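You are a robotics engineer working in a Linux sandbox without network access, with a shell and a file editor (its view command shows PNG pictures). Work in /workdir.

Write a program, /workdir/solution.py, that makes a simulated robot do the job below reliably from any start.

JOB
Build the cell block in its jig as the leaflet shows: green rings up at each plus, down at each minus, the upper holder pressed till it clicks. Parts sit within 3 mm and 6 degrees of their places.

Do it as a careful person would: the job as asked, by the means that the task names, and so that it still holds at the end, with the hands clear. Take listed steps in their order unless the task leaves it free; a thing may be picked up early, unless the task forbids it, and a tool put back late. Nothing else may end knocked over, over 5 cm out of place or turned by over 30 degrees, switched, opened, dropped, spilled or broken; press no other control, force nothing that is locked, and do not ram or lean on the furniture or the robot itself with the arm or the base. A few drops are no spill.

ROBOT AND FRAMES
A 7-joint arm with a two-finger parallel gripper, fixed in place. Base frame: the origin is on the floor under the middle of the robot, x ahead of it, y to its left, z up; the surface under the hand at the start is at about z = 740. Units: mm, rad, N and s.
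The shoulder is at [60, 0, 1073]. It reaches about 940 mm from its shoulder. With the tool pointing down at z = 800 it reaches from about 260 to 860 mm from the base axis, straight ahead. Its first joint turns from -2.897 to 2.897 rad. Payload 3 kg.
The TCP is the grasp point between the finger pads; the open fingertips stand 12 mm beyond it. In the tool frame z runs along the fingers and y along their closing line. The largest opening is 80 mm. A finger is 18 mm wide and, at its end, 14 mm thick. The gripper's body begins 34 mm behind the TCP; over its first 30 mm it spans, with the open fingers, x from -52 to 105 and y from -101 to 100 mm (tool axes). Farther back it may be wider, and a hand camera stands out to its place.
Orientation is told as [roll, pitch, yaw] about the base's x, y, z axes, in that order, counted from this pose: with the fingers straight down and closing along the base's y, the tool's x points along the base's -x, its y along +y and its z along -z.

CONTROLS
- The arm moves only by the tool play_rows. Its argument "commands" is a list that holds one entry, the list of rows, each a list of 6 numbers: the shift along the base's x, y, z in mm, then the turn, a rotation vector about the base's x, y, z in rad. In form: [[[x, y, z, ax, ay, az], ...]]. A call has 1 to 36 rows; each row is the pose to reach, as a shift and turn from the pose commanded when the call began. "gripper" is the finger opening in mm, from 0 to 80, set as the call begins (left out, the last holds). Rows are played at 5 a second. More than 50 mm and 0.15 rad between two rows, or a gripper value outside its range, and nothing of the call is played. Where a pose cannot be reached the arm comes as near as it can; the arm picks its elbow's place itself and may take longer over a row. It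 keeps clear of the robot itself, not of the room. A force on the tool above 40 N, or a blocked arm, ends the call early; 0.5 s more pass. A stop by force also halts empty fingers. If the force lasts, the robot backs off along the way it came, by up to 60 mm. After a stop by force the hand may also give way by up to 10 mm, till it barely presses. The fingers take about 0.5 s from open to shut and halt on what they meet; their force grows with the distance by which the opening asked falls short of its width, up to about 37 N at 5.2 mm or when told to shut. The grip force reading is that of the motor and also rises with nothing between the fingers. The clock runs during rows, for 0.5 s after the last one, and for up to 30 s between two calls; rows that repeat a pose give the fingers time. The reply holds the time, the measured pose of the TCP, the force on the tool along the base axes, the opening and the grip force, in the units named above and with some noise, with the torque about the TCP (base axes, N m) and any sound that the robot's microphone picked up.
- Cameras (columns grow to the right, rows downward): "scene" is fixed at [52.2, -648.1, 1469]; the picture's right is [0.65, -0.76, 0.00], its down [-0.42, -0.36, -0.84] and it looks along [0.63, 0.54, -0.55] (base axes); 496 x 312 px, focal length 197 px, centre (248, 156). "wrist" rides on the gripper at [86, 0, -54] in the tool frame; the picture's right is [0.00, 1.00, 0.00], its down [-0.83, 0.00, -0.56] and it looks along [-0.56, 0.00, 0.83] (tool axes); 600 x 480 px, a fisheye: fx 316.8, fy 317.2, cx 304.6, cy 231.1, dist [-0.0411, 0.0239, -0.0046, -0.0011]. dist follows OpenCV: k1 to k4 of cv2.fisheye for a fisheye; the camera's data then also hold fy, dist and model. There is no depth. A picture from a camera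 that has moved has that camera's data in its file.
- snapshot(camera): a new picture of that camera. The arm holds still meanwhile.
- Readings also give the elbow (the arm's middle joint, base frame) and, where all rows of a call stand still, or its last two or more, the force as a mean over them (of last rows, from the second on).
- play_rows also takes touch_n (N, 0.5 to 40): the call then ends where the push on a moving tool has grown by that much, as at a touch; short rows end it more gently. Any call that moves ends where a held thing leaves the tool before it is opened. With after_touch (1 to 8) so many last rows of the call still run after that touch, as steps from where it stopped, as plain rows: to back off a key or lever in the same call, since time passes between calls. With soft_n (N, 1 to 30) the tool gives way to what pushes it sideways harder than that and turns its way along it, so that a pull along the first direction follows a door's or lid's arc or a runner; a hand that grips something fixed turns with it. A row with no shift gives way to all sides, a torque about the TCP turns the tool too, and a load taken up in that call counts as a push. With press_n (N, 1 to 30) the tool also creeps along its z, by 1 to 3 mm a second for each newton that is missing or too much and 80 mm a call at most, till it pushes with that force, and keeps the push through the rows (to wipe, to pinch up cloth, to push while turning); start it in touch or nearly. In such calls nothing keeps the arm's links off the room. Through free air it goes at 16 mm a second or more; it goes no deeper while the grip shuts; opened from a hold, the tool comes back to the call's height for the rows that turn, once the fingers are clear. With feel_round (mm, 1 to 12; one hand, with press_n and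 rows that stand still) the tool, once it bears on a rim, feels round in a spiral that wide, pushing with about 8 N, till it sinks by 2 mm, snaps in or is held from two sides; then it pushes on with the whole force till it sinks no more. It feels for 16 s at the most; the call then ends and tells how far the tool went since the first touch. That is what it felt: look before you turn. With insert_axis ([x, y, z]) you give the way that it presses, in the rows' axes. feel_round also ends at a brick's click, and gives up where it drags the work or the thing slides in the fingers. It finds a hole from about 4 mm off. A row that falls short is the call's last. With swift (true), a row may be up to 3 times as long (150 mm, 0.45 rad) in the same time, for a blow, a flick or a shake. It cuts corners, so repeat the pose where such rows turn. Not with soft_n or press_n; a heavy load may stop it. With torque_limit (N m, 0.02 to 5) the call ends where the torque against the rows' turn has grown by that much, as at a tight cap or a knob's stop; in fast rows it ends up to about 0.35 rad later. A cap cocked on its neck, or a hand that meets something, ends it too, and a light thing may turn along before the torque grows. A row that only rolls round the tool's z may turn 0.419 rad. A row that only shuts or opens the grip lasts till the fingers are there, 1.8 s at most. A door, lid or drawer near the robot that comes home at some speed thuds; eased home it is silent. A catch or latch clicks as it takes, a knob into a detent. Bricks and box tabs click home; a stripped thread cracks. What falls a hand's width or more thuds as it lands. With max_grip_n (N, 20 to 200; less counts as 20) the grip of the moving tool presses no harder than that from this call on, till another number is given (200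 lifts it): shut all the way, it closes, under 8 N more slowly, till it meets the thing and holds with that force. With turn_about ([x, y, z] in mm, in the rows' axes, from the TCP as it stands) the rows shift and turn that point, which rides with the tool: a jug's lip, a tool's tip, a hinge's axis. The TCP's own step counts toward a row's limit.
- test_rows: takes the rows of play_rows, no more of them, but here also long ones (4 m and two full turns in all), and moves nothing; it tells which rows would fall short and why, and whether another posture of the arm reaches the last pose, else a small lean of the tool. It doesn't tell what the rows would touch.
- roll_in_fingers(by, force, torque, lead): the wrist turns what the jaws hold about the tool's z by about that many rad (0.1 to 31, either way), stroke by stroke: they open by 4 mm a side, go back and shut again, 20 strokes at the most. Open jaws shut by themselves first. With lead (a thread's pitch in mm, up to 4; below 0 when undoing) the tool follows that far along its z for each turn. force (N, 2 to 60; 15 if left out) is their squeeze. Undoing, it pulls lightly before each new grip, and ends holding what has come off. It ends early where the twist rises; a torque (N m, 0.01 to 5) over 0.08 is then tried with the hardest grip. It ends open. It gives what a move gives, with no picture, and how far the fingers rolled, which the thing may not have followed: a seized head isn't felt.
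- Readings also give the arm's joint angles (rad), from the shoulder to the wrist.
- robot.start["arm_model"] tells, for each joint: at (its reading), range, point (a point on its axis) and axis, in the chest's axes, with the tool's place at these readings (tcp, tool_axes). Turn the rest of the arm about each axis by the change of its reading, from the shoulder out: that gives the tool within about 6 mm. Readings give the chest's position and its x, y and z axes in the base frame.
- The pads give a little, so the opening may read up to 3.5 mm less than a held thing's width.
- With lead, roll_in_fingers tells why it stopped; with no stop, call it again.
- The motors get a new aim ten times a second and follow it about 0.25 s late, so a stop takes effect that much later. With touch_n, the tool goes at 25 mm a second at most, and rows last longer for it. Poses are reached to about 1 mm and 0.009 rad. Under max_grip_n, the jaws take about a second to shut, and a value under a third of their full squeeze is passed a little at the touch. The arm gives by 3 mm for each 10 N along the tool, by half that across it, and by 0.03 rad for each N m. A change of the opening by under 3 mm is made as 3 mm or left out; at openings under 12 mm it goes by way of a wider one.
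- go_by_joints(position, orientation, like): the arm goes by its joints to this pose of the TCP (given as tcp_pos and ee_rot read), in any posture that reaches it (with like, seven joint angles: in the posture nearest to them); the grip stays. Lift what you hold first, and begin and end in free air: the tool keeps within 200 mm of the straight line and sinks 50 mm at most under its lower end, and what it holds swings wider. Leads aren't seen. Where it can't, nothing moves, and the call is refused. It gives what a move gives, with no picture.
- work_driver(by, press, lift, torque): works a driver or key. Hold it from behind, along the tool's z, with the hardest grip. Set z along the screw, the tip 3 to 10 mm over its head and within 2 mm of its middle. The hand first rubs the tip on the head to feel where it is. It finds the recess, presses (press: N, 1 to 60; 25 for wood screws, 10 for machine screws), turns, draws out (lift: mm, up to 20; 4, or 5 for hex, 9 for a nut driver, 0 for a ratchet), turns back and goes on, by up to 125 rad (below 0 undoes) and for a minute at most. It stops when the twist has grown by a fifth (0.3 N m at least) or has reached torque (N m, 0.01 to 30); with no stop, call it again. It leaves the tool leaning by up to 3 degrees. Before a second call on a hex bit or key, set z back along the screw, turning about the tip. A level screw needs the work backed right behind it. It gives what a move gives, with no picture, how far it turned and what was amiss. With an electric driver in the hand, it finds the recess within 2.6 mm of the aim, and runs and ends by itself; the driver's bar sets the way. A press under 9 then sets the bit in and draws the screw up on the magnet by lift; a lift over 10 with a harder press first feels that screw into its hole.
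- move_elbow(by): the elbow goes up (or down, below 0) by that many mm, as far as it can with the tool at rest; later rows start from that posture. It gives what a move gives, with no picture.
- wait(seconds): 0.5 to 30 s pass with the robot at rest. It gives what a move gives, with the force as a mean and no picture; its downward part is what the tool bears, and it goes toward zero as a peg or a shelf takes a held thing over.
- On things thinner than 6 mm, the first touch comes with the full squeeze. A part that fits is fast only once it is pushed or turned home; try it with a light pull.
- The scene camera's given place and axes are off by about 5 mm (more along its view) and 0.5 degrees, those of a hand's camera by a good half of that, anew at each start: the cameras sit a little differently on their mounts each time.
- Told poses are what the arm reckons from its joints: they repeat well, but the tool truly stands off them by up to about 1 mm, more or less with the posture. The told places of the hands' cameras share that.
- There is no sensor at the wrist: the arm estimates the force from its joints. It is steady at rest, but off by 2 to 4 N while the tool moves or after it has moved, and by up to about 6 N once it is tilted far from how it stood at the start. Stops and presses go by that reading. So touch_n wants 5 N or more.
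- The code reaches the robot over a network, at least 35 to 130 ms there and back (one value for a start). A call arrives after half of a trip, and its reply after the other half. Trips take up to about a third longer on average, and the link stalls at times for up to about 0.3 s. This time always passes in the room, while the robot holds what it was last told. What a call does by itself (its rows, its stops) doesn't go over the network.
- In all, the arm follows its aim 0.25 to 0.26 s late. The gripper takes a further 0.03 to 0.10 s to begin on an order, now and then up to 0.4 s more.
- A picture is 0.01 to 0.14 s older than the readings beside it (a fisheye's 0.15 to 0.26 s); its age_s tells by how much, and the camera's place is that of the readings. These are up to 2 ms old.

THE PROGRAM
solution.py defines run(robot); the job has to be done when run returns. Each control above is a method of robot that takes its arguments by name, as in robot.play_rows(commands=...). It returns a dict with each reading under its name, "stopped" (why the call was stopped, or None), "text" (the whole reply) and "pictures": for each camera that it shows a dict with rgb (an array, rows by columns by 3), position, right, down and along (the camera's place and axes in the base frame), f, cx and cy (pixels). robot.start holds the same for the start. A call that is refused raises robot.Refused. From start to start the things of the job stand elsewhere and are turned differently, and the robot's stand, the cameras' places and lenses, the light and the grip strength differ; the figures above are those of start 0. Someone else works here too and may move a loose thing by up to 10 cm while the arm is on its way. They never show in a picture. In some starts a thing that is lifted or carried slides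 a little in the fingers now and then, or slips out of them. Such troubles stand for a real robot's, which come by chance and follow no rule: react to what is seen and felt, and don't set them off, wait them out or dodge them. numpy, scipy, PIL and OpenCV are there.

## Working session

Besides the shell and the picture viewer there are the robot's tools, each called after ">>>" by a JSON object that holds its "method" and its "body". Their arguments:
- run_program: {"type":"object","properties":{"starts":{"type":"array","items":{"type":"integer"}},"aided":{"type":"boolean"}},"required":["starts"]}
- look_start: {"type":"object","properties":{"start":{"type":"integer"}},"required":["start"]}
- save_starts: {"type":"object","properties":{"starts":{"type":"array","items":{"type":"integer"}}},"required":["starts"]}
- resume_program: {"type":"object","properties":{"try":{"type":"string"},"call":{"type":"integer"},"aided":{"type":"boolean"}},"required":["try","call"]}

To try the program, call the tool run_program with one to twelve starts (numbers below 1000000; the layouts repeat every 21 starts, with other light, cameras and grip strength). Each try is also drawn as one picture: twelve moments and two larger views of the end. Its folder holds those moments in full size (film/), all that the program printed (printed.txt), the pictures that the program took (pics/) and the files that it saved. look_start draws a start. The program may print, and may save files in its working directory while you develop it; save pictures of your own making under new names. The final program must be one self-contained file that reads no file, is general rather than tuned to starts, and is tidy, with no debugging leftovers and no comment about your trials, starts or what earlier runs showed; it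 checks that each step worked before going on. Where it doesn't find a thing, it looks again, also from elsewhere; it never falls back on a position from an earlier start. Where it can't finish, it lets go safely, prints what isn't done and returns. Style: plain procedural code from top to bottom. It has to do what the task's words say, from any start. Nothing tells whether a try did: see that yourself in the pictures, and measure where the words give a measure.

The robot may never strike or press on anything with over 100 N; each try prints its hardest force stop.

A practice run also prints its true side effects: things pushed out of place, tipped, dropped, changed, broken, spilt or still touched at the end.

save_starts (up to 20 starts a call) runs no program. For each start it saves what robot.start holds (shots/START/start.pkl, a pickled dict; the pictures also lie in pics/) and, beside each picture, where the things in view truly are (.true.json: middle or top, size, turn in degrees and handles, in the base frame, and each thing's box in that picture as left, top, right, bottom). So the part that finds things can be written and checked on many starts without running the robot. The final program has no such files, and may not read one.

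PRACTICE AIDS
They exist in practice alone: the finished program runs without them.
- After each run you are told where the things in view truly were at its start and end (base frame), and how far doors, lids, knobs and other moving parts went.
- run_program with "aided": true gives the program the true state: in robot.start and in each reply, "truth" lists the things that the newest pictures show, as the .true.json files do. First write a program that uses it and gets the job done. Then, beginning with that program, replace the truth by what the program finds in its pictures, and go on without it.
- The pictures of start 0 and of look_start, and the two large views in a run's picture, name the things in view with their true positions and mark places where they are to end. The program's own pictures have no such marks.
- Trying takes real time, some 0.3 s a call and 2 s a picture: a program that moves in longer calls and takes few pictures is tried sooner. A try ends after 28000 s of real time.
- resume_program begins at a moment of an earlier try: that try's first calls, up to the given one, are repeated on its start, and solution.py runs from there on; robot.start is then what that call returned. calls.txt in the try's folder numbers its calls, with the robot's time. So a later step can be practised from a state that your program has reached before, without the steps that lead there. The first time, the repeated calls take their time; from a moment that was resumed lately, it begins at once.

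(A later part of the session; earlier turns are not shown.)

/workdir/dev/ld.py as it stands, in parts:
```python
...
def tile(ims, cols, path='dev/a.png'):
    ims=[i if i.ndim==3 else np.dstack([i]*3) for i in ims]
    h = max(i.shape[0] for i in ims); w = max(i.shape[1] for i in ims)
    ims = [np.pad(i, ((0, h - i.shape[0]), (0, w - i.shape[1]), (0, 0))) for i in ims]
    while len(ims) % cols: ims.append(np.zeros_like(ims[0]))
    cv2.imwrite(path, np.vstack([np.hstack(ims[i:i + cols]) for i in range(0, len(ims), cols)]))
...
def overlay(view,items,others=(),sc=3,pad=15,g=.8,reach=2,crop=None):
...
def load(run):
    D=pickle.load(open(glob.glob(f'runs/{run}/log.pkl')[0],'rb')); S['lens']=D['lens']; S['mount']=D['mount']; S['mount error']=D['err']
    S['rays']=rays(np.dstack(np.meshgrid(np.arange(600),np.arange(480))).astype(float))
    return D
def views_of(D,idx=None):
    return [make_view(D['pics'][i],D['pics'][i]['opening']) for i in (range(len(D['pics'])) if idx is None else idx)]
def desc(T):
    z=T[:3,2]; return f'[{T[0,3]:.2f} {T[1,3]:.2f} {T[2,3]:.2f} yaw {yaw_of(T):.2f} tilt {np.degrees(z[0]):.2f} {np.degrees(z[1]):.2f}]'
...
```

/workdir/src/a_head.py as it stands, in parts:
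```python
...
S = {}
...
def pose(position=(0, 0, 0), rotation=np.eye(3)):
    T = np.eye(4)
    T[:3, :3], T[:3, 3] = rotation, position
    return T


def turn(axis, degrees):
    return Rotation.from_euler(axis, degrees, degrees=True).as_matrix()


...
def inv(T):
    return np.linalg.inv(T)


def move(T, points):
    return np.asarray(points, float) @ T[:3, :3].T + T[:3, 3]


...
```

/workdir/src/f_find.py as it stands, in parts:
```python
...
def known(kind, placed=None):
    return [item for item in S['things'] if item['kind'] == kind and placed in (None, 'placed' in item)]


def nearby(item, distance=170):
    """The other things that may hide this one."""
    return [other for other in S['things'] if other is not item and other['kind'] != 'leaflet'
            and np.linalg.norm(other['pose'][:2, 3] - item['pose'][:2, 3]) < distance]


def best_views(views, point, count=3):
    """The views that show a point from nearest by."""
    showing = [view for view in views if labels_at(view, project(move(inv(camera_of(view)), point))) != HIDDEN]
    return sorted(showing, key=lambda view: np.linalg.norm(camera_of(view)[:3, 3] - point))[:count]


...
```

>>> {"method": "run_program", "body": {"starts": [1,2,13,16]}}

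```text
start 1: the program ran to its end; ended at 444 s after 231 calls; force stops 0; side effects: none; picture: runs/011_start1/film.png
truly, at the start (base frame, mm): black lower holder middle [731.0, 200.0, 776.0], turned -85.0 degrees; green sensing board middle [556.0, 574.0, 781.0], turned 15.0 degrees; banded cell middle [931.0, -108.0, 775.0], turned 36.0 degrees; banded cell middle [722.0, -215.0, 781.0], turned -13.0 degrees; banded cell middle [778.0, -249.0, 781.0], turned 128.0 degrees; banded cell middle [733.0, -260.0, 781.0], turned 81.0 degrees; banded cell middle [802.0, -103.0, 775.0], turned 37.0 degrees; banded cell middle [582.0, 285.0, 775.0], turned 17.0 degrees; banded cell middle [712.0, -170.0, 781.0], turned -107.0 degrees; banded cell middle [725.0, 333.0, 781.0], turned -166.0 degrees; banded cell middle [698.0, 485.0, 775.0], turned 104.0 degrees; banded cell middle [502.0, 427.0, 775.0], turned -50.0 degrees; banded cell middle [677.0, 377.0, 781.0], turned 53.0 degrees; banded cell middle [721.0, 425.0, 781.0], turned 6.0 degrees; tabbed nickel plate middle [472.0, -247.0, 750.0], turned 132.0 degrees; tabbed nickel plate middle [540.0, -350.0, 750.0], turned 101.0 degrees
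truly, at the end (base frame, mm): black lower holder middle [594.0, 99.0, 786.0], turned -90.0 degrees; green sensing board middle [556.0, 574.0, 781.0], turned 15.0 degrees; banded cell middle [931.0, -108.0, 775.0], turned 36.0 degrees; banded cell middle [612.0, 63.0, 787.0], turned -29.0 degrees; banded cell middle [778.0, -249.0, 781.0], turned 128.0 degrees; banded cell middle [733.0, -260.0, 781.0], turned 81.0 degrees; banded cell middle [612.0, 111.0, 787.0], turned 67.0 degrees; banded cell middle [577.0, 111.0, 787.0], turned -6.0 degrees; banded cell middle [712.0, -170.0, 781.0], turned -107.0 degrees; banded cell middle [725.0, 333.0, 781.0], turned -166.0 degrees; banded cell middle [612.0, 160.0, 787.0], turned -168.0 degrees; banded cell middle [577.0, 161.0, 787.0], turned -94.0 degrees; banded cell middle [677.0, 377.0, 781.0], turned 53.0 degrees; banded cell middle [721.0, 425.0, 781.0], turned 6.0 degrees; tabbed nickel plate middle [472.0, -247.0, 750.0], turned 132.0 degrees; tabbed nickel plate middle [540.0, -350.0, 750.0], turned 101.0 degrees
[121 p29] placed [-0.45  0.61  0.02] [ 0.25  0.04 -0.  ] 0.89
[121 p29] CHECKPOINT 
[121 p29] STEP plus cell in the near row, column 1
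[121 p29] PART cell [501.16 424.96 774.75] [75.  0. -0.] [ 0.03 -0.01 27.  ]
[123 p30] locate cell [ 0.63  0.76 -1.38 -0.08 -0.6   0.  ] 0.72
[125 p31] locate cell [-0.43  0.    1.33  0.31  0.16 -0.  ] 0.8
[132 p31] pick cell [ 0.44  0.16  0.19  0.04 -0.06 -0.  ] width 20.5 31.7
[135 p32] grip [-0.58 -0.45 -0.63 -0.22 -0.23 -0.26] [0.64, 0.68, 0.68]
[135 p32] base [-0.84  0.07  0.04 -0.03 -0.04  0.02] 0.88
[140 p32] settled [ 0.59 -0.26 -0.28  0.08  0.04  0.2 ] [-1.5, -0.8, -0.4]
[141 p32] down [-0.09 -0.08 -0.59  0.08  0.04  0.2 ] [-2.2, -1.6, 2.6]
[145 p33] placed [-0.22 -0.63  0.45] [ 0.53 -0.6  -0.  ] 0.85
[145 p33] CHECKPOINT 
[145 p33] STEP plus cell in the near row, column 3
[145 p33] PART cell [581.21 282.55 775.05] [60. -0.  0.] [ 0.11  0.1  27.  ]
[147 p34] locate cell [ 1.2   0.72 -2.53  0.53 -1.04 -0.01] 0.68
[149 p35] locate cell [-0.34  0.21  2.45  0.61 -0.19 -0.  ] 0.76
[155 p35] pick cell [ 0.41  0.6   0.42  0.03 -0.    0.07] width 21.1 32.0
[156 p35] >> stopped in row 6: the held thing left the tool; the commanded pose is now the measured one {} 16, -3.84]
chest position: [0.0, 0.0, 1072.9]
chest axes: [[1.0, 0.0, 0.0], [0.0, 1.0, 0.0], [0.0, 0.0, 1.0]]
stopped in row 6: the held thing left the tool; the commanded pose is now the measured one
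[156 p35] TROUBLE the arm stopped: stopped in row 6: the held thing left the tool; the commanded pose is now the measured one
[174 p43] CHECKPOINT stock
[174 p43] STEP plus cell in the near row, column 3
[174 p43] PART cell [581.01 282.32 775.04] [60.  0.  0.] [ 0.12 -0.05 27.  ]
[176 p44] locate cell [ 0.92  0.76 -0.9  -0.38 -1.06  0.  ] 0.71
[178 p45] locate cell [-0.02  0.1   0.42  0.21 -0.26 -0.  ] 0.79
[185 p45] pick cell [ 0.23  0.52 -0.86  0.03  0.23  0.01] width 20.7 31.6
[188 p46] grip [-0.57 -0.22 -0.74  0.33 -0.4  -0.07] [0.62, 0.62, 0.64]
[188 p46] base [ 0.78 -0.06 -0.12  0.03 -0.17  0.11] 0.9
[189 p46] settled [ 0.01  0.04 -0.32 -0.04  0.13  0.2 ] [-1.1, -0.3, 0.1]
[190 p46] down [-0.27  0.11 -0.53 -0.04  0.13  0.2 ] [-1.2, -1.3, 2.4]
[194 p47] placed [ 0.05 -0.12 -0.34] [ 0.35 -0.7  -0.  ] 0.89
[194 p47] CHECKPOINT 
[194 p47] STEP plus cell in the near row, column 5
[194 p47] TROUBLE the cell is out of reach
[212 p55] CHECKPOINT stock
[212 p55] STEP plus cell in the near row, column 5
[212 p55] TROUBLE the cell is out of reach
[230 p63] CHECKPOINT stock

start 2: the program ran to its end; ended at 559 s after 291 calls; force stops 1, the hardest at 40 N; side effects: none; picture: runs/011_start2/film.png
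truly, at the start (base frame, mm): black lower holder middle [742.0, 299.0, 776.0], turned -94.0 degrees; green sensing board middle [705.0, 633.0, 781.0], turned -20.0 degrees; banded cell middle [843.0, -115.0, 775.0], turned 11.0 degrees; banded cell middle [687.0, -78.0, 781.0], turned -46.0 degrees; banded cell middle [716.0, -136.0, 781.0], turned 95.0 degrees; banded cell middle [672.0, -122.0, 781.0], turned 48.0 degrees; banded cell middle [835.0, -4.0, 775.0], turned -128.0 degrees; banded cell middle [614.0, 395.0, 775.0], turned -128.0 degrees; banded cell middle [702.0, -35.0, 781.0], turned -140.0 degrees; banded cell middle [723.0, 440.0, 781.0], turned 165.0 degrees; banded cell middle [744.0, 482.0, 781.0], turned 71.0 degrees; banded cell middle [524.0, 450.0, 775.0], turned 76.0 degrees; banded cell middle [703.0, 502.0, 781.0], turned 24.0 degrees; banded cell middle [764.0, 523.0, 781.0], turned -23.0 degrees; tabbed nickel plate middle [506.0, -279.0, 750.0], turned 73.0 degrees; tabbed nickel plate middle [504.0, -140.0, 750.0], turned -86.0 degrees
truly, at the end (base frame, mm): black lower holder middle [596.0, 199.0, 786.0], turned -90.0 degrees; green sensing board middle [705.0, 633.0, 781.0], turned -20.0 degrees; banded cell middle [613.0, 211.0, 787.0], turned 41.0 degrees; banded cell middle [578.0, 162.0, 787.0], turned -46.0 degrees; banded cell middle [357.0, 404.0, 751.0], turned 170.0 degrees; banded cell middle [672.0, -122.0, 781.0], turned 48.0 degrees; banded cell middle [613.0, 162.0, 787.0], turned -113.0 degrees; banded cell middle [578.0, 261.0, 787.0], turned -159.0 degrees; banded cell middle [702.0, -35.0, 781.0], turned -140.0 degrees; banded cell middle [614.0, 138.0, 787.0], turned -166.0 degrees; banded cell middle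 [614.0, 261.0, 787.0], turned -169.0 degrees; banded cell middle [578.0, 212.0, 787.0], turned 32.0 degrees; banded cell middle [613.0, 187.0, 787.0], turned 55.0 degrees; banded cell middle [613.0, 237.0, 787.0], turned -158.0 degrees; tabbed nickel plate middle [506.0, -279.0, 750.0], turned 73.0 degrees; tabbed nickel plate middle [504.0, -140.0, 750.0], turned -86.0 degrees
0.02 -27.  ]
[197 p46] locate cell [ 0.53  0.93  1.69  0.17 -0.54  0.  ] 0.85
[199 p47] locate cell [-0.39  0.38 -0.69 -0.19 -0.26  0.  ] 0.88
[203 p47] pick cell [-0.04 -0.06  0.17  0.07  0.11  0.1 ] width 20.9 31.9
[206 p48] grip [ 0.04  0.56 -0.18 -0.1  -0.25 -0.02] [0.77, 0.78, 0.78]
[206 p48] base [ 0.28  0.83  1.64  0.03 -0.11  0.09] 0.59
[207 p48] settled [-0.07 -0.05  0.07 -0.1  -0.02 -0.  ] [0.2, 0.2, -0.3]
[208 p48] down [ 0.38  0.04  1.43 -0.1  -0.02 -0.  ] [0.0, -0.4, 1.6]
[212 p49] placed [ 0.12 -1.38 -0.95] [-0.54 -0.56  0.  ] 0.93
[212 p49] CHECKPOINT 
[212 p49] STEP minus cell in the far row, column 6
[212 p49] PART cell [722.47 442.2  781.87] [60.    6.06 -3.5 ] [ -0.11  -0.1  -27.  ]
[214 p50] locate cell [ 0.71 -0.52  2.27  1.47 -0.81  0.01] 0.77
[216 p51] locate cell [-0.79  0.96 -1.59 -0.74 -0.49  0.01] 0.72
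[223 p51] pick cell [-0.21 -0.36  0.01 -0.23  0.1   0.39] width 20.9 32.3
[226 p52] grip [ 0.05  0.1   0.03 -0.44 -0.55 -0.03] [0.78, 0.79, 0.74]
[226 p52] base [ 1.46  0.42  1.59 -0.1   0.06  0.17] 0.61
[231 p52] settled [ 0.24  0.17  0.5   0.37 -0.23  0.18] [0.0, -0.4, -0.5]
[232 p52] down [-0.1   0.04  2.76  0.15 -0.35  0.24] [-2.7, -0.5, -0.5]
[236 p53] placed [ 0.31  0.31 -3.4 ] [-0.55  0.24  0.  ] 0.81
[238 p54] placed [ 0.14  1.05 -3.93] [-0.17  0.29 -0.  ] 0.88
[240 p55] placed [ 0.2   1.34 -4.11] [ 0.02  0.69 -0.  ] 0.91
[240 p55] TROUBLE the cell does not sit in its place
[258 p63] CHECKPOINT stock
[258 p63] STEP minus cell in the far row, column 6
[258 p63] PART cell [ 716.58 -134.27  781.48] [15.  0.  0.] [ -0.06   0.04 -27.  ]
[260 p64] locate cell [ 1.63  0.15  1.11  0.1   2.25 -0.01] 0.96
[262 p65] locate cell [ 0.03  0.14  0.06  0.05 -0.02  0.  ] 0.82
[265 p65] pick cell [-0.21  0.13  0.3  -0.02  0.02  0.34] width 20.9 32.1
[268 p66] grip [ 1.21  0.51 -1.3   0.47  2.22  0.09] [0.64, 0.75, 0.75]
[268 p66] base [-0.24 -0.44 -0.62 -0.1   0.05  0.41] 0.51
[269 p66] >> stopped in row 8: the force on the tool passed its limit at 40 N (the readings are from after the stop); the commanded pose is now the measured one {} 001, 0.0, 1.0]]
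stops so far: 1, the hardest at 40 N
stopped in row 8: the force on the tool passed its limit at 40 N (the readings are from after the stop); the commanded pose is now the measured one
[269 p66] TROUBLE the arm stopped: stopped in row 8: the force on the tool passed its limit at 40 N (the readings are from after the stop); the commanded pose is now the measured one
[290 p74] CHECKPOINT stock

start 13: the program ran to its end; ended at 490 s after 230 calls; force stops 1, the hardest at 49 N; side effects: none; picture: runs/011_start13/film.png
truly, at the start (base frame, mm): black lower holder middle [753.0, 192.0, 776.0], turned 137.0 degrees; green sensing board middle [582.0, 568.0, 781.0], turned -15.0 degrees; banded cell middle [833.0, -191.0, 775.0], turned 150.0 degrees; banded cell middle [669.0, -203.0, 781.0], turned -24.0 degrees; banded cell middle [717.0, -247.0, 781.0], turned 117.0 degrees; banded cell middle [671.0, -249.0, 781.0], turned 70.0 degrees; banded cell middle [763.0, -141.0, 775.0], turned -11.0 degrees; banded cell middle [637.0, 318.0, 775.0], turned 84.0 degrees; banded cell middle [667.0, -157.0, 781.0], turned -118.0 degrees; banded cell middle [738.0, 332.0, 781.0], turned -170.0 degrees; banded cell middle [811.0, 392.0, 775.0], turned 56.0 degrees; banded cell middle [655.0, 474.0, 750.0], turned 47.0 degrees; banded cell middle [694.0, 380.0, 781.0], turned 49.0 degrees; banded cell middle [742.0, 424.0, 781.0], turned 2.0 degrees; tabbed nickel plate middle [813.0, 22.0, 750.0], turned -73.0 degrees; tabbed nickel plate middle [575.0, -274.0, 750.0], turned 110.0 degrees
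truly, at the end (base frame, mm): black lower holder middle [595.0, 100.0, 786.0], turned 90.0 degrees; green sensing board middle [582.0, 568.0, 781.0], turned -15.0 degrees; banded cell middle [877.0, -220.0, 751.0], turned -122.0 degrees; banded cell middle [613.0, 63.0, 787.0], turned -39.0 degrees; banded cell middle [717.0, -247.0, 781.0], turned 117.0 degrees; banded cell middle [671.0, -249.0, 781.0], turned 70.0 degrees; banded cell middle [613.0, 113.0, 787.0], turned 19.0 degrees; banded cell middle [577.0, 162.0, 787.0], turned 55.0 degrees; banded cell middle [667.0, -157.0, 781.0], turned -118.0 degrees; banded cell middle [706.0, 371.0, 781.0], turned -173.0 degrees; banded cell middle [613.0, 162.0, 787.0], turned -32.0 degrees; banded cell middle [615.0, 510.0, 750.0], turned 61.0 degrees; banded cell middle [664.0, 421.0, 781.0], turned 48.0 degrees; banded cell middle [714.0, 463.0, 781.0], turned -1.0 degrees; tabbed nickel plate middle [813.0, 22.0, 750.0], turned -73.0 degrees; tabbed nickel plate middle [575.0, -274.0, 750.0], turned 110.0 degrees
0.05  0.11  0.5   0.01  0.05  0.01] width 21.1 39.0
[125 p38] grip [-0.14 -0.38 -0.14  0.51 -0.08  0.17] [0.25, 0.26, 0.32]
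[125 p38] TROUBLE the cell is not in the fingers as it should be
[146 p46] CHECKPOINT stock
[146 p46] STEP plus cell in the far row, column 5
[146 p46] PART cell [ 668.91 -201.73  781.27] [60. -0.  0.] [-0.03 -0.13 27.  ]
[148 p47] locate cell [-0.07 -0.31  2.51 -0.04 -0.02  0.  ] 0.68
[150 p48] locate cell [ 0.29  0.36 -2.81  0.13 -0.23  0.  ] 0.74
[157 p48] pick cell [ 0.07  0.07 -0.14 -0.17  0.32  0.01] width 20.9 39.0
[160 p49] grip [ 0.17  0.07  0.11  0.38  0.29 -0.09] [0.65, 0.65, 0.65]
[160 p49] base [ 0.64 -0.18  0.08  0.03 -0.06 -0.07] 0.74
[165 p49] settled [-0.11  0.08 -0.17  0.13  0.08  0.25] [0.0, 0.2, 0.1]
[166 p49] down [-0.55 -0.34  0.82  0.13  0.08  0.25] [-1.0, 1.3, 3.5]
[170 p50] placed [-0.24  0.21 -0.45] [ 0.88 -0.18  0.  ] 0.85
[170 p50] CHECKPOINT 
[170 p50] STEP plus cell in the near row, column 1
[170 p50] PART cell [445.79 407.76 772.57] [75. -0. -0.] [-0.06 -0.05 27.  ]
[172 p51] locate cell [-0.87 -1.01  0.89 -0.49  0.38  0.  ] 0.69
[174 p52] locate cell [ 0.16  0.14  1.81  0.46 -0.45 -0.  ] 0.79
[178 p52] pick cell [ 0.49 -0.14 -0.04  0.1   0.28 -0.23] width 21.1 38.7
[181 p53] grip [ 0.17 -0.11  0.44 -0.16  0.03  0.15] [0.66, 0.66, 0.65]
[181 p53] base [-0.43 -0.1  -0.42 -0.09  0.07 -0.  ] 0.82
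[185 p53] settled [-0.12 -0.02  0.42  0.12 -0.13 -0.18] [-0.8, 0.1, -0.3]
[186 p53] down [-0.66  0.71  0.92  0.12 -0.13 -0.18] [-1.4, 0.0, 3.8]
[190 p54] placed [0.05 0.71 0.02] [ 0.95 -0.91 -0.  ] 0.89
[190 p54] CHECKPOINT 
[190 p54] STEP plus cell in the near row, column 3
[190 p54] nearer cell [654.08 474.59 750.16] [-42.74  14.93  16.16] 0.0 [444.59 407.05 750.5 ]
[192 p55] locate cell [ 1.08 -0.12 -0.4  -0.04  0.    0.01] 0.93
[193 p55] >> stopped in row 4: the force on the tool passed its limit at 49 N (the readings are from after the stop); the commanded pose is now the measured one {} , 0.0002, 1.0]]
stops so far: 1, the hardest at 49 N
stopped in row 4: the force on the tool passed its limit at 49 N (the readings are from after the stop); the commanded pose is now the measured one
[193 p55] TROUBLE the arm stopped: stopped in row 4: the force on the tool passed its limit at 49 N (the readings are from after the stop); the commanded pose is now the measured one
[211 p63] CHECKPOINT stock
[211 p63] STEP plus cell in the near row, column 3
[211 p63] TROUBLE the cell is out of reach
[229 p71] CHECKPOINT stock

start 16: the program ran to its end; ended at 691 s after 343 calls; force stops 0; side effects: none; picture: runs/011_start16/film.png
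truly, at the start (base frame, mm): black lower holder middle [729.0, 205.0, 776.0], turned 70.0 degrees; green sensing board middle [719.0, 525.0, 781.0], turned 3.0 degrees; banded cell middle [846.0, -150.0, 775.0], turned -70.0 degrees; banded cell middle [540.0, -213.0, 775.0], turned 101.0 degrees; banded cell middle [711.0, -264.0, 781.0], turned 116.0 degrees; banded cell middle [665.0, -266.0, 781.0], turned 69.0 degrees; banded cell middle [779.0, -136.0, 775.0], turned 82.0 degrees; banded cell middle [623.0, 267.0, 775.0], turned 136.0 degrees; banded cell middle [662.0, -174.0, 781.0], turned -119.0 degrees; banded cell middle [739.0, 339.0, 781.0], turned -160.0 degrees; banded cell middle [807.0, 439.0, 775.0], turned 57.0 degrees; banded cell middle [553.0, 378.0, 775.0], turned -70.0 degrees; banded cell middle [688.0, 379.0, 781.0], turned 59.0 degrees; banded cell middle [727.0, 430.0, 781.0], turned 12.0 degrees; tabbed nickel plate middle [651.0, -400.0, 750.0], turned -165.0 degrees; tabbed nickel plate middle [912.0, -197.0, 750.0], turned 85.0 degrees
truly, at the end (base frame, mm): black lower holder middle [595.0, 100.0, 786.0], turned 90.0 degrees; green sensing board middle [719.0, 525.0, 781.0], turned 3.0 degrees; banded cell middle [613.0, 113.0, 787.0], turned -40.0 degrees; banded cell middle [578.0, 63.0, 787.0], turned 132.0 degrees; banded cell middle [578.0, 137.0, 787.0], turned -146.0 degrees; banded cell middle [578.0, 88.0, 787.0], turned 55.0 degrees; banded cell middle [578.0, 162.0, 787.0], turned 108.0 degrees; banded cell middle [577.0, 39.0, 787.0], turned 169.0 degrees; banded cell middle [613.0, 88.0, 787.0], turned -130.0 degrees; banded cell middle [614.0, 162.0, 787.0], turned -18.0 degrees; banded cell middle [578.0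, 113.0, 787.0], turned -117.0 degrees; banded cell middle [612.0, 39.0, 787.0], turned 87.0 degrees; banded cell middle [613.0, 137.0, 787.0], turned 42.0 degrees; tabbed nickel plate middle [651.0, -400.0, 750.0], turned -165.0 degrees; tabbed nickel plate middle [912.0, -197.0, 750.0], turned 85.0 degrees; tabbed nickel plate middle [888.0, -294.0, 750.0], turned 84.0 degrees
a turn about the tool's z of: [4.887, -2.269]
the tool went since the first touch: [2.6, -1.3, 0.1]
chest position: [-0.2, 0.1, 1073.1]
chest axes: [[1.0, 0.0, 0.0002], [0.0, 1.0, 0.0], [-0.0002, 0.0, 1.0]]
[250 p57] placed [-0.27  0.82 -0.74] [-0.3 -0.  -0. ] 0.93
[250 p57] CHECKPOINT 
[250 p57] STEP minus cell in the near row, column 4
[250 p57] PART cell [ 664.99 -264.04  781.86] [60. -0. -0.] [  0.02  -0.09 -38.5 ]
[252 p58] locate cell [ 1.11  0.2   1.42  0.72  1.5  -0.04] 0.83
[254 p59] locate cell [-0.2  -0.22  0.45  0.15 -0.19  0.01] 0.8
[261 p59] pick cell [ 0.21  0.29 -0.07  0.11 -0.42  0.19] width 19.9 39.8
[264 p60] grip [ 0.69  1.56 -0.78  0.22  3.13  0.01] [0.31, 0.65, 0.71]
[264 p60] base [ 0.04 -1.02 -0.03  0.1  -0.17  0.02] 0.83
[269 p60] settled [ 0.34  0.02 -0.39 -0.06 -0.27 -0.16] [-0.9, 0.3, 1.8]
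[270 p60] down [ 0.19  0.02 -0.69 -0.24 -0.38 -0.28] [-3.9, -0.5, 6.7]
[274 p61] placed [ 0.89 -1.   -0.01] [-0.86  1.45  0.  ] 0.89
[274 p61] CHECKPOINT 
[274 p61] STEP minus cell in the near row, column 6
[274 p61] PART cell [ 662.13 -174.1   782.63] [15. -0.  0.] [  0.05   0.04 -38.5 ]
[276 p62] locate cell [ 0.72 -0.1   2.62 -0.69  1.25  0.  ] 1.0
[278 p63] locate cell [ 0.34 -1.26 -0.04  1.81  0.59  0.08] 0.9
[285 p63] pick cell [0.36 0.65 0.2  0.1  0.01 0.36] width 19.9 40.2
[288 p64] grip [ 0.08  1.92 -0.15  0.53  2.41 -0.2 ] [0.42, 0.67, 0.74]
[288 p64] base [-0.45  0.32  0.02  0.02 -0.08 -0.3 ] 0.7
[293 p64] settled [-0.21 -0.41 -0.13  0.04  0.17 -0.15] [-0.3, -0.1, 0.8]
[294 p64] down [-0.41  0.    1.19  0.04  0.05 -0.15] [-2.0, -0.7, -0.6]
[298 p65] placed [ 0.05 -0.27 -1.09] [ 0.65 -0.3   0.  ] 0.86
[298 p65] CHECKPOINT 
[298 p65] STEP board
[300 p66] locate board [ 0.81  0.06 -0.15  0.37 -0.    0.07] 0.89
[300 p66] chips 0.4006281264759846
[300 p66] locate board [ 0.01  0.11  0.04  0.23 -0.01 -0.  ] 0.89
[300 p66] PART board [719.17 526.29 746.07] [183.08   1.18 -21.97] [-0.    0.   68.83]
[302 p67] locate board [0.4  0.04 0.06 0.05 0.   0.44] 0.12
[302 p67] TROUBLE the board is not where it was
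[320 p75] CHECKPOINT stock
[320 p75] STEP board
[322 p76] locate board [ 0.78  0.26  0.58  0.25 -0.1   0.12] 0.94
[322 p76] chips 0.40267142593411664
[322 p76] locate board [ 0.02  0.01  0.12  0.18 -0.08 -0.06] 0.94
[322 p76] PART board [719.28 526.45 746.83] [183.15   1.21 -21.97] [-0.    0.   68.83]
[324 p77] locate board [ 0.32  0.97 -0.02 -0.   -0.01 -0.87] 0.1
[324 p77] TROUBLE the board is not where it was
[342 p85] CHECKPOINT stock
```

```bash
cd /workdir; head -c 9000 runs/011_start13/printed.txt | cut -c1-220 | grep -v "^chest\|^stop" | head -90
```

```text
[10 p5] marks [1. 0. 1. 0. 1. 0.]
[26 p13] CHECKPOINT stock
[26 p13] STEP lower holder
[26 p13] PART lower holder [752.5  193.22 740.16] [47.62 -0.   -0.  ] [-80.2  -0.   74.5]
[28 p14] locate lower holder [-0.17  0.23  0.6   0.25 -0.03 -0.16] 0.86
[30 p15] locate lower holder [0.01 0.19 0.28 0.07 0.02 0.  ] 0.92
[33 p15] pick lower holder [ 0.05 -0.13 -0.18 -0.11 -0.21  0.19] width 4.5 39.4
[36 p16] grip [ 0.09 -0.69 -0.11 -0.12  0.1  -0.19] [0.81, 0.8, 0.8]
[36 p16] base [ 0.23 -0.55  1.17 -0.09  0.26 -0.07] 0.92
[41 p16] settled [-0.44  0.4   0.21  0.26 -0.1   0.01] [0.1, 0.3, -0.8]
[42 p16] down [-0.44  0.2  -0.09  0.2  -0.04  0.01] [-2.1, 0.0, 4.1]
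[46 p17] placed [-0.04  0.47  0.72] [ 0.02  0.11 -0.2 ] 0.86
[46 p17] CHECKPOINT 
[46 p17] STEP plus cell in the far row, column 1
[46 p17] PART cell [810.51 392.91 775.48] [210.    11.   -19.05] [-0. -0. 35.]
[49 p18] locate cell [ 1.02 -0.19 -0.23 -0.31 -1.43  0.01] 0.62
[51 p19] locate cell [-0.89 -0.11 -0.41 -0.33  1.57  0.01] 0.71
[55 p19] pick cell [ 0.13 -0.01  0.17  0.13 -0.36  0.4 ] width 20.0 39.2
[58 p20] grip [ 0.1   0.16  0.37 -0.34 -0.54 -0.07] [0.66, 0.69, 0.68]
[58 p20] base [-1.09  0.93  0.36 -0.03 -0.09 -0.24] 0.91
[63 p20] settled [ 0.39  0.3  -0.02  0.06 -0.14  0.26] [-0.5, -0.5, -0.9]
[64 p20] down [-0.06  0.06  1.53  0.08 -0.14  0.21] [0.3, -0.3, 2.7]
[68 p21] placed [ 0.35 -0.08  0.2 ] [-0.3   0.03 -0.  ] 0.82
[68 p21] CHECKPOINT 
[68 p21] STEP plus cell in the far row, column 3
[68 p21] PART cell [ 832.67 -189.8   775.93] [15. -0. -0.] [-0.06 -0.02 27.  ]
[70 p22] locate cell [ 1.03 -0.96 -1.26 -0.31  0.    0.  ] 0.77
[72 p23] locate cell [-0.34  0.25  0.63  0.14 -0.18 -0.  ] 0.79
[75 p23] pick cell [-0.06 -0.41 -0.1   0.02  0.02  0.16] width 21.1 38.9
[77 p23] >> stopped in row 6: the held thing left the tool; the commanded pose is now the measured one {'heard': 'thud'} 
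[77 p23] TROUBLE the arm stopped: stopped in row 6: the held thing left the tool; the commanded pose is now the measured one
[95 p31] CHECKPOINT stock
[95 p31] STEP plus cell in the far row, column 3
[95 p31] PART cell [ 763.08 -139.9   775.4 ] [15.  0. -0.] [ 0.04 -0.02 27.  ]
[97 p32] locate cell [ 0.45 -0.44 -2.03  0.01 -0.04  0.  ] 0.63
[99 p33] locate cell [ 0.26 -0.01  2.07 -0.14 -0.96  0.  ] 0.73
[102 p33] pick cell [-0.31 -0.1  -0.26 -0.09 -0.04 -0.01] width 20.9 38.8
[105 p34] grip [ 0.02 -0.19  0.09 -0.26  0.22  0.01] [0.67, 0.65, 0.67]
[105 p34] base [ 0.41  0.16 -0.09 -0.12 -0.11  0.37] 0.89
[106 p34] settled [-0.22  0.1   0.08  0.17  0.11  0.15] [-0.5, -0.4, 0.6]
[107 p34] down [-0.21 -0.18  0.58  0.17  0.11  0.15] [0.1, 0.0, 3.4]
[111 p35] placed [-0.46 -0.13 -0.29] [ 0.34 -0.41  0.  ] 0.87
[111 p35] CHECKPOINT 
[111 p35] STEP plus cell in the far row, column 5
[111 p35] PART cell [636.17 317.97 775.48] [60. -0.  0.] [ 0.04 -0.04 27.  ]
[113 p36] locate cell [ 0.44  0.12 -0.89 -0.31 -0.52  0.  ] 0.78
[115 p37] locate cell [ 0.08 -0.    0.31  0.11 -0.15 -0.  ] 0.8
[122 p37] pick cell [-0.05  0.11  0.5   0.01  0.05  0.01] width 21.1 39.0
[125 p38] grip [-0.14 -0.38 -0.14  0.51 -0.08  0.17] [0.25, 0.26, 0.32]
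[125 p38] TROUBLE the cell is not in the fingers as it should be
[146 p46] CHECKPOINT stock
[146 p46] STEP plus cell in the far row, column 5
[146 p46] PART cell [ 668.91 -201.73  781.27] [60. -0.  0.] [-0.03 -0.13 27.  ]
[148 p47] locate cell [-0.07 -0.31  2.51 -0.04 -0.02  0.  ] 0.68
[150 p48] locate cell [ 0.29  0.36 -2.81  0.13 -0.23  0.  ] 0.74
[157 p48] pick cell [ 0.07  0.07 -0.14 -0.17  0.32  0.01] width 20.9 39.0
[160 p49] grip [ 0.17  0.07  0.11  0.38  0.29 -0.09] [0.65, 0.65, 0.65]
[160 p49] base [ 0.64 -0.18  0.08  0.03 -0.06 -0.07] 0.74
[165 p49] settled [-0.11  0.08 -0.17  0.13  0.08  0.25] [0.0, 0.2, 0.1]
[166 p49] down [-0.55 -0.34  0.82  0.13  0.08  0.25] [-1.0, 1.3, 3.5]
[170 p50] placed [-0.24  0.21 -0.45] [ 0.88 -0.18  0.  ] 0.85
[170 p50] CHECKPOINT 
[170 p50] STEP plus cell in the near row, column 1
[170 p50] PART cell [445.79 407.76 772.57] [75. -0. -0.] [-0.06 -0.05 27.  ]
[172 p51] locate cell [-0.87 -1.01  0.89 -0.49  0.38  0.  ] 0.69
[174 p52] locate cell [ 0.16  0.14  1.81  0.46 -0.45 -0.  ] 0.79
[178 p52] pick cell [ 0.49 -0.14 -0.04  0.1   0.28 -0.23] width 21.1 38.7
[181 p53] grip [ 0.17 -0.11  0.44 -0.16  0.03  0.15] [0.66, 0.66, 0.65]
[181 p53] base [-0.43 -0.1  -0.42 -0.09  0.07 -0.  ] 0.82
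[185 p53] settled [-0.12 -0.02  0.42  0.12 -0.13 -0.18] [-0.8, 0.1, -0.3]
[186 p53] down [-0.66  0.71  0.92  0.12 -0.13 -0.18] [-1.4, 0.0, 3.8]
[190 p54] placed [0.05 0.71 0.02] [ 0.95 -0.91 -0.  ] 0.89
[190 p54] CHECKPOINT 
[190 p54] STEP plus cell in the near row, column 3
[190 p54] nearer cell [654.08 474.59 750.16] [-42.74  14.93  16.16] 0.0 [444.59 407.05 750.5 ]
[192 p55] locate cell [ 1.08 -0.12 -0.4  -0.04  0.    0.01] 0.93
[193 p55] >> stopped in row 4: the force on the tool passed its limit at 49 N (the readings are from after the stop); the commanded pose is now the measured one {} , 0.0002, 1.0]]
[193 p55] TROUBLE the arm stopped: stopped in row 4: the force on the tool passed its limit at 49 N (the readings are from after the stop); the commanded pose is now the measured one
[211 p63] CHECKPOINT stock
[211 p63] STEP plus cell in the near row, column 3
[211 p63] TROUBLE the cell is out of reach
[229 p71] CHECKPOINT stock
```

View /workdir/runs/011_start13/film.png

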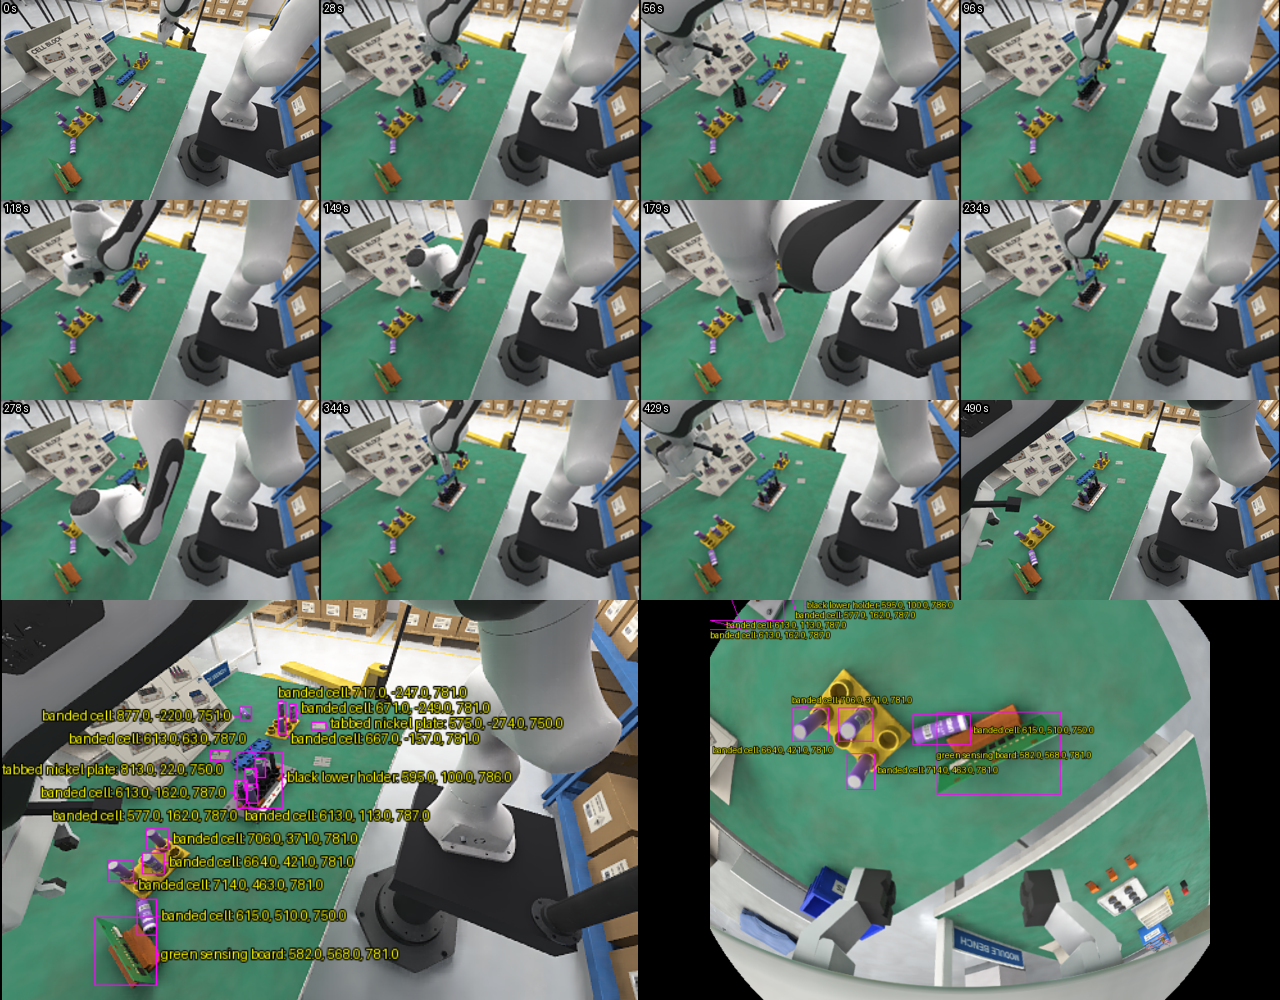

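```bash
cd /workdir; cat > dev/t25.py <<'E'
exec(open('/workdir/dev/ld.py').read())
def held(D,i):
    v=views_of(D,[i])[0]; S['things']=D['pics'][i]['things']
    it=[t for t in S['things'] if 'hold' in t and 'placed' not in t][0]; it['pose']=v['tool']@it['hold']['grip']; return v,it
if __name__=='__main__' and len(sys.argv)==1:
    ims=[]
    D=load('011_start13'); v,it=held(D,38); ims.append(overlay(v,[it],sc=1.5,crop=(100,60,500,460)))
    D=load('011_start16'); 
    for i in (60,64): v,it=held(D,i); ims.append(overlay(v,[it],nearby(it),sc=1.5,crop=(100,60,500,460)))
    v=views_of(D,[67])[0]; S['things']=D['pics'][67]['things']; ims.append(overlay(v,known('board')+known('stand'),sc=1.5,crop=(100,0,500,400)))
    D=load('011_start2'); v,it=held(D,52); ims.append(overlay(v,known('lower holder'),S['things'],sc=1.5,crop=(100,0,500,400)))
    D=load('011_start1'); v=best_views(views_of(D,range(56,64)),np.array([931,-108,775.]),1)[0];S['things']=D['things']; ims.append(overlay(v,known('leaflet')+known('cell'),sc=1.25,crop=(60,0,540,480)))
    c=[c for c in known('cell',False) if c['pose'][0,3]>900][0]; print(move(inv(known('leaflet')[0]['pose']@pose(rotation=turn('x',30))),c['pose'][:3,3]), desc(known('leaflet')[0]['pose']))
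    tile(ims,3)
E
python dev/t25.py; grep -A12 "felt" runs/011_start16/printed.txt | cut -c1-200 | head -30; grep -h "grip \[" runs/011_*/printed.txt | cut -c1-100
```

```text
[272.8  141.22  35.68] [849.32 186.38 740.00 yaw -102.00 tilt 28.02 -5.96]
[246 p56] felt [ 2.12 -0.48 -0.97 -0.16  0.34  1.  ] t: 487.9
tcp_pos: [581.2, 136.9, 834.8]
ee_rot: [0.002, -0.024, 2.339]
contact_force: [-3.8, -0.5, 7.8]
mean force: [-1.75, -1.6, 7.88]
torque: [0.26, -0.05, 0.01]
opening: 19.9
gripper_force: 40.1
joint angles: [-0.852, 0.803, 1.094, 2.175, -0.997, 0.841, -1.442]
elbow: [282.0, -141.9, 1265.0]
joints allow a turn about the tool's z of: [4.887, -2.269]
the tool went since the first touch: [2.6, -1.3, 0.1]
chest position: [-0.2, 0.1, 1073.1]
[40 p16] grip [-0.1  -1.39 -0.46 -0.02 -0.48 -0.01] [0.88, 0.88, 0.88]
[63 p20] grip [-0.48  0.15 -0.24 -0.16 -0.28 -0.34] [0.74, 0.74, 0.73]
[88 p24] grip [-0.12 -0.27 -0.37 -0.44  0.55 -0.12] [0.68, 0.69, 0.67]
[110 p28] grip [-0.34 -0.67 -0.35  0.16 -0.02 -0.11] [0.66, 0.66, 0.66]
[135 p32] grip [-0.58 -0.45 -0.63 -0.22 -0.23 -0.26] [0.64, 0.68, 0.68]
[188 p46] grip [-0.57 -0.22 -0.74  0.33 -0.4  -0.07] [0.62, 0.62, 0.64]
[36 p16] grip [ 0.09 -0.69 -0.11 -0.12  0.1  -0.19] [0.81, 0.8, 0.8]
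[58 p20] grip [ 0.1   0.16  0.37 -0.34 -0.54 -0.07] [0.66, 0.69, 0.68]
[105 p34] grip [ 0.02 -0.19  0.09 -0.26  0.22  0.01] [0.67, 0.65, 0.67]
[125 p38] grip [-0.14 -0.38 -0.14  0.51 -0.08  0.17] [0.25, 0.26, 0.32]
[160 p49] grip [ 0.17  0.07  0.11  0.38  0.29 -0.09] [0.65, 0.65, 0.65]
[181 p53] grip [ 0.17 -0.11  0.44 -0.16  0.03  0.15] [0.66, 0.66, 0.65]
[36 p16] grip [ 0.1   0.57  0.04  0.09  0.14 -0.19] [0.88, 0.86, 0.86]
[54 p20] grip [ 0.06  1.12 -0.03 -0.37 -0.45 -0.09] [0.71, 0.73, 0.61]
[78 p24] grip [ 0.13  1.    0.23  0.27 -0.09 -0.  ] [0.74, 0.74, 0.74]
[96 p28] grip [ 0.17  1.23  0.35 -0.73 -0.07  0.05] [0.76, 0.76, 0.76]
[116 p32] grip [0.16 1.31 0.57 0.34 0.02 0.06] [0.74, 0.74, 0.76]
[137 p36] grip [0.14 0.51 0.02 0.49 0.05 0.01] [0.73, 0.7, 0.7]
[157 p40] grip [ 0.04  1.4   0.13 -0.74  0.16 -0.01] [0.72, 0.72, 0.72]
[181 p44] grip [ 3.6   1.42 -3.06 -0.94  0.51  0.4 ] [0.52, 0.6, 0.74]
[201 p48] grip [ 0.47  0.89  0.2   0.05  0.51 -0.16] [0.62, 0.65, 0.71]
[223 p52] grip [0.56 1.   0.44 0.61 0.68 0.01] [0.59, 0.6, 0.73]
[239 p56] grip [ 0.23  0.97 -0.23  0.14  2.7   0.03] [0.38, 0.65, 0.71]
[264 p60] grip [ 0.69  1.56 -0.78  0.22  3.13  0.01] [0.31, 0.65, 0.71]
[288 p64] grip [ 0.08  1.92 -0.15  0.53  2.41 -0.2 ] [0.42, 0.67, 0.74]
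[40 p16] grip [ 0.17  0.12  0.12  0.38  0.28 -0.26] [0.86, 0.86, 0.86]
[61 p20] grip [-0.18  0.06 -0.41  0.2   0.05  0.  ] [0.79, 0.79, 0.78]
[82 p24] grip [ 0.16 -0.13 -0.1  -0.49  0.17  0.02] [0.72, 0.71, 0.71]
[102 p28] grip [-0.04 -0.15 -0.1  -0.13 -0.13  0.04] [0.74, 0.74, 0.74]
[119 p32] grip [ 0.   -0.38  0.15  0.03 -0.05  0.03] [0.64, 0.64, 0.64]
[139 p36] grip [ 0.16 -0.29  0.53 -0.51  0.16 -0.02] [0.65, 0.64, 0.65]
[163 p40] grip [ 0.1   0.4   0.2   0.48  0.19 -0.01] [0.65, 0.64, 0.64]
[185 p44] grip [-0.08  0.12 -0.24  0.27 -0.32  0.08] [0.74, 0.72, 0.67]
[206 p48] grip [ 0.04  0.56 -0.18 -0.1  -0.25 -0.02] [0.77, 0.78, 0.78]
[226 p52] grip [ 0.05  0.1   0.03 -0.44 -0.55 -0.03] [0.78, 0.79, 0.74]
[268 p66] grip [ 1.21  0.51 -1.3   0.47  2.22  0.09] [0.64, 0.75, 0.75]
```

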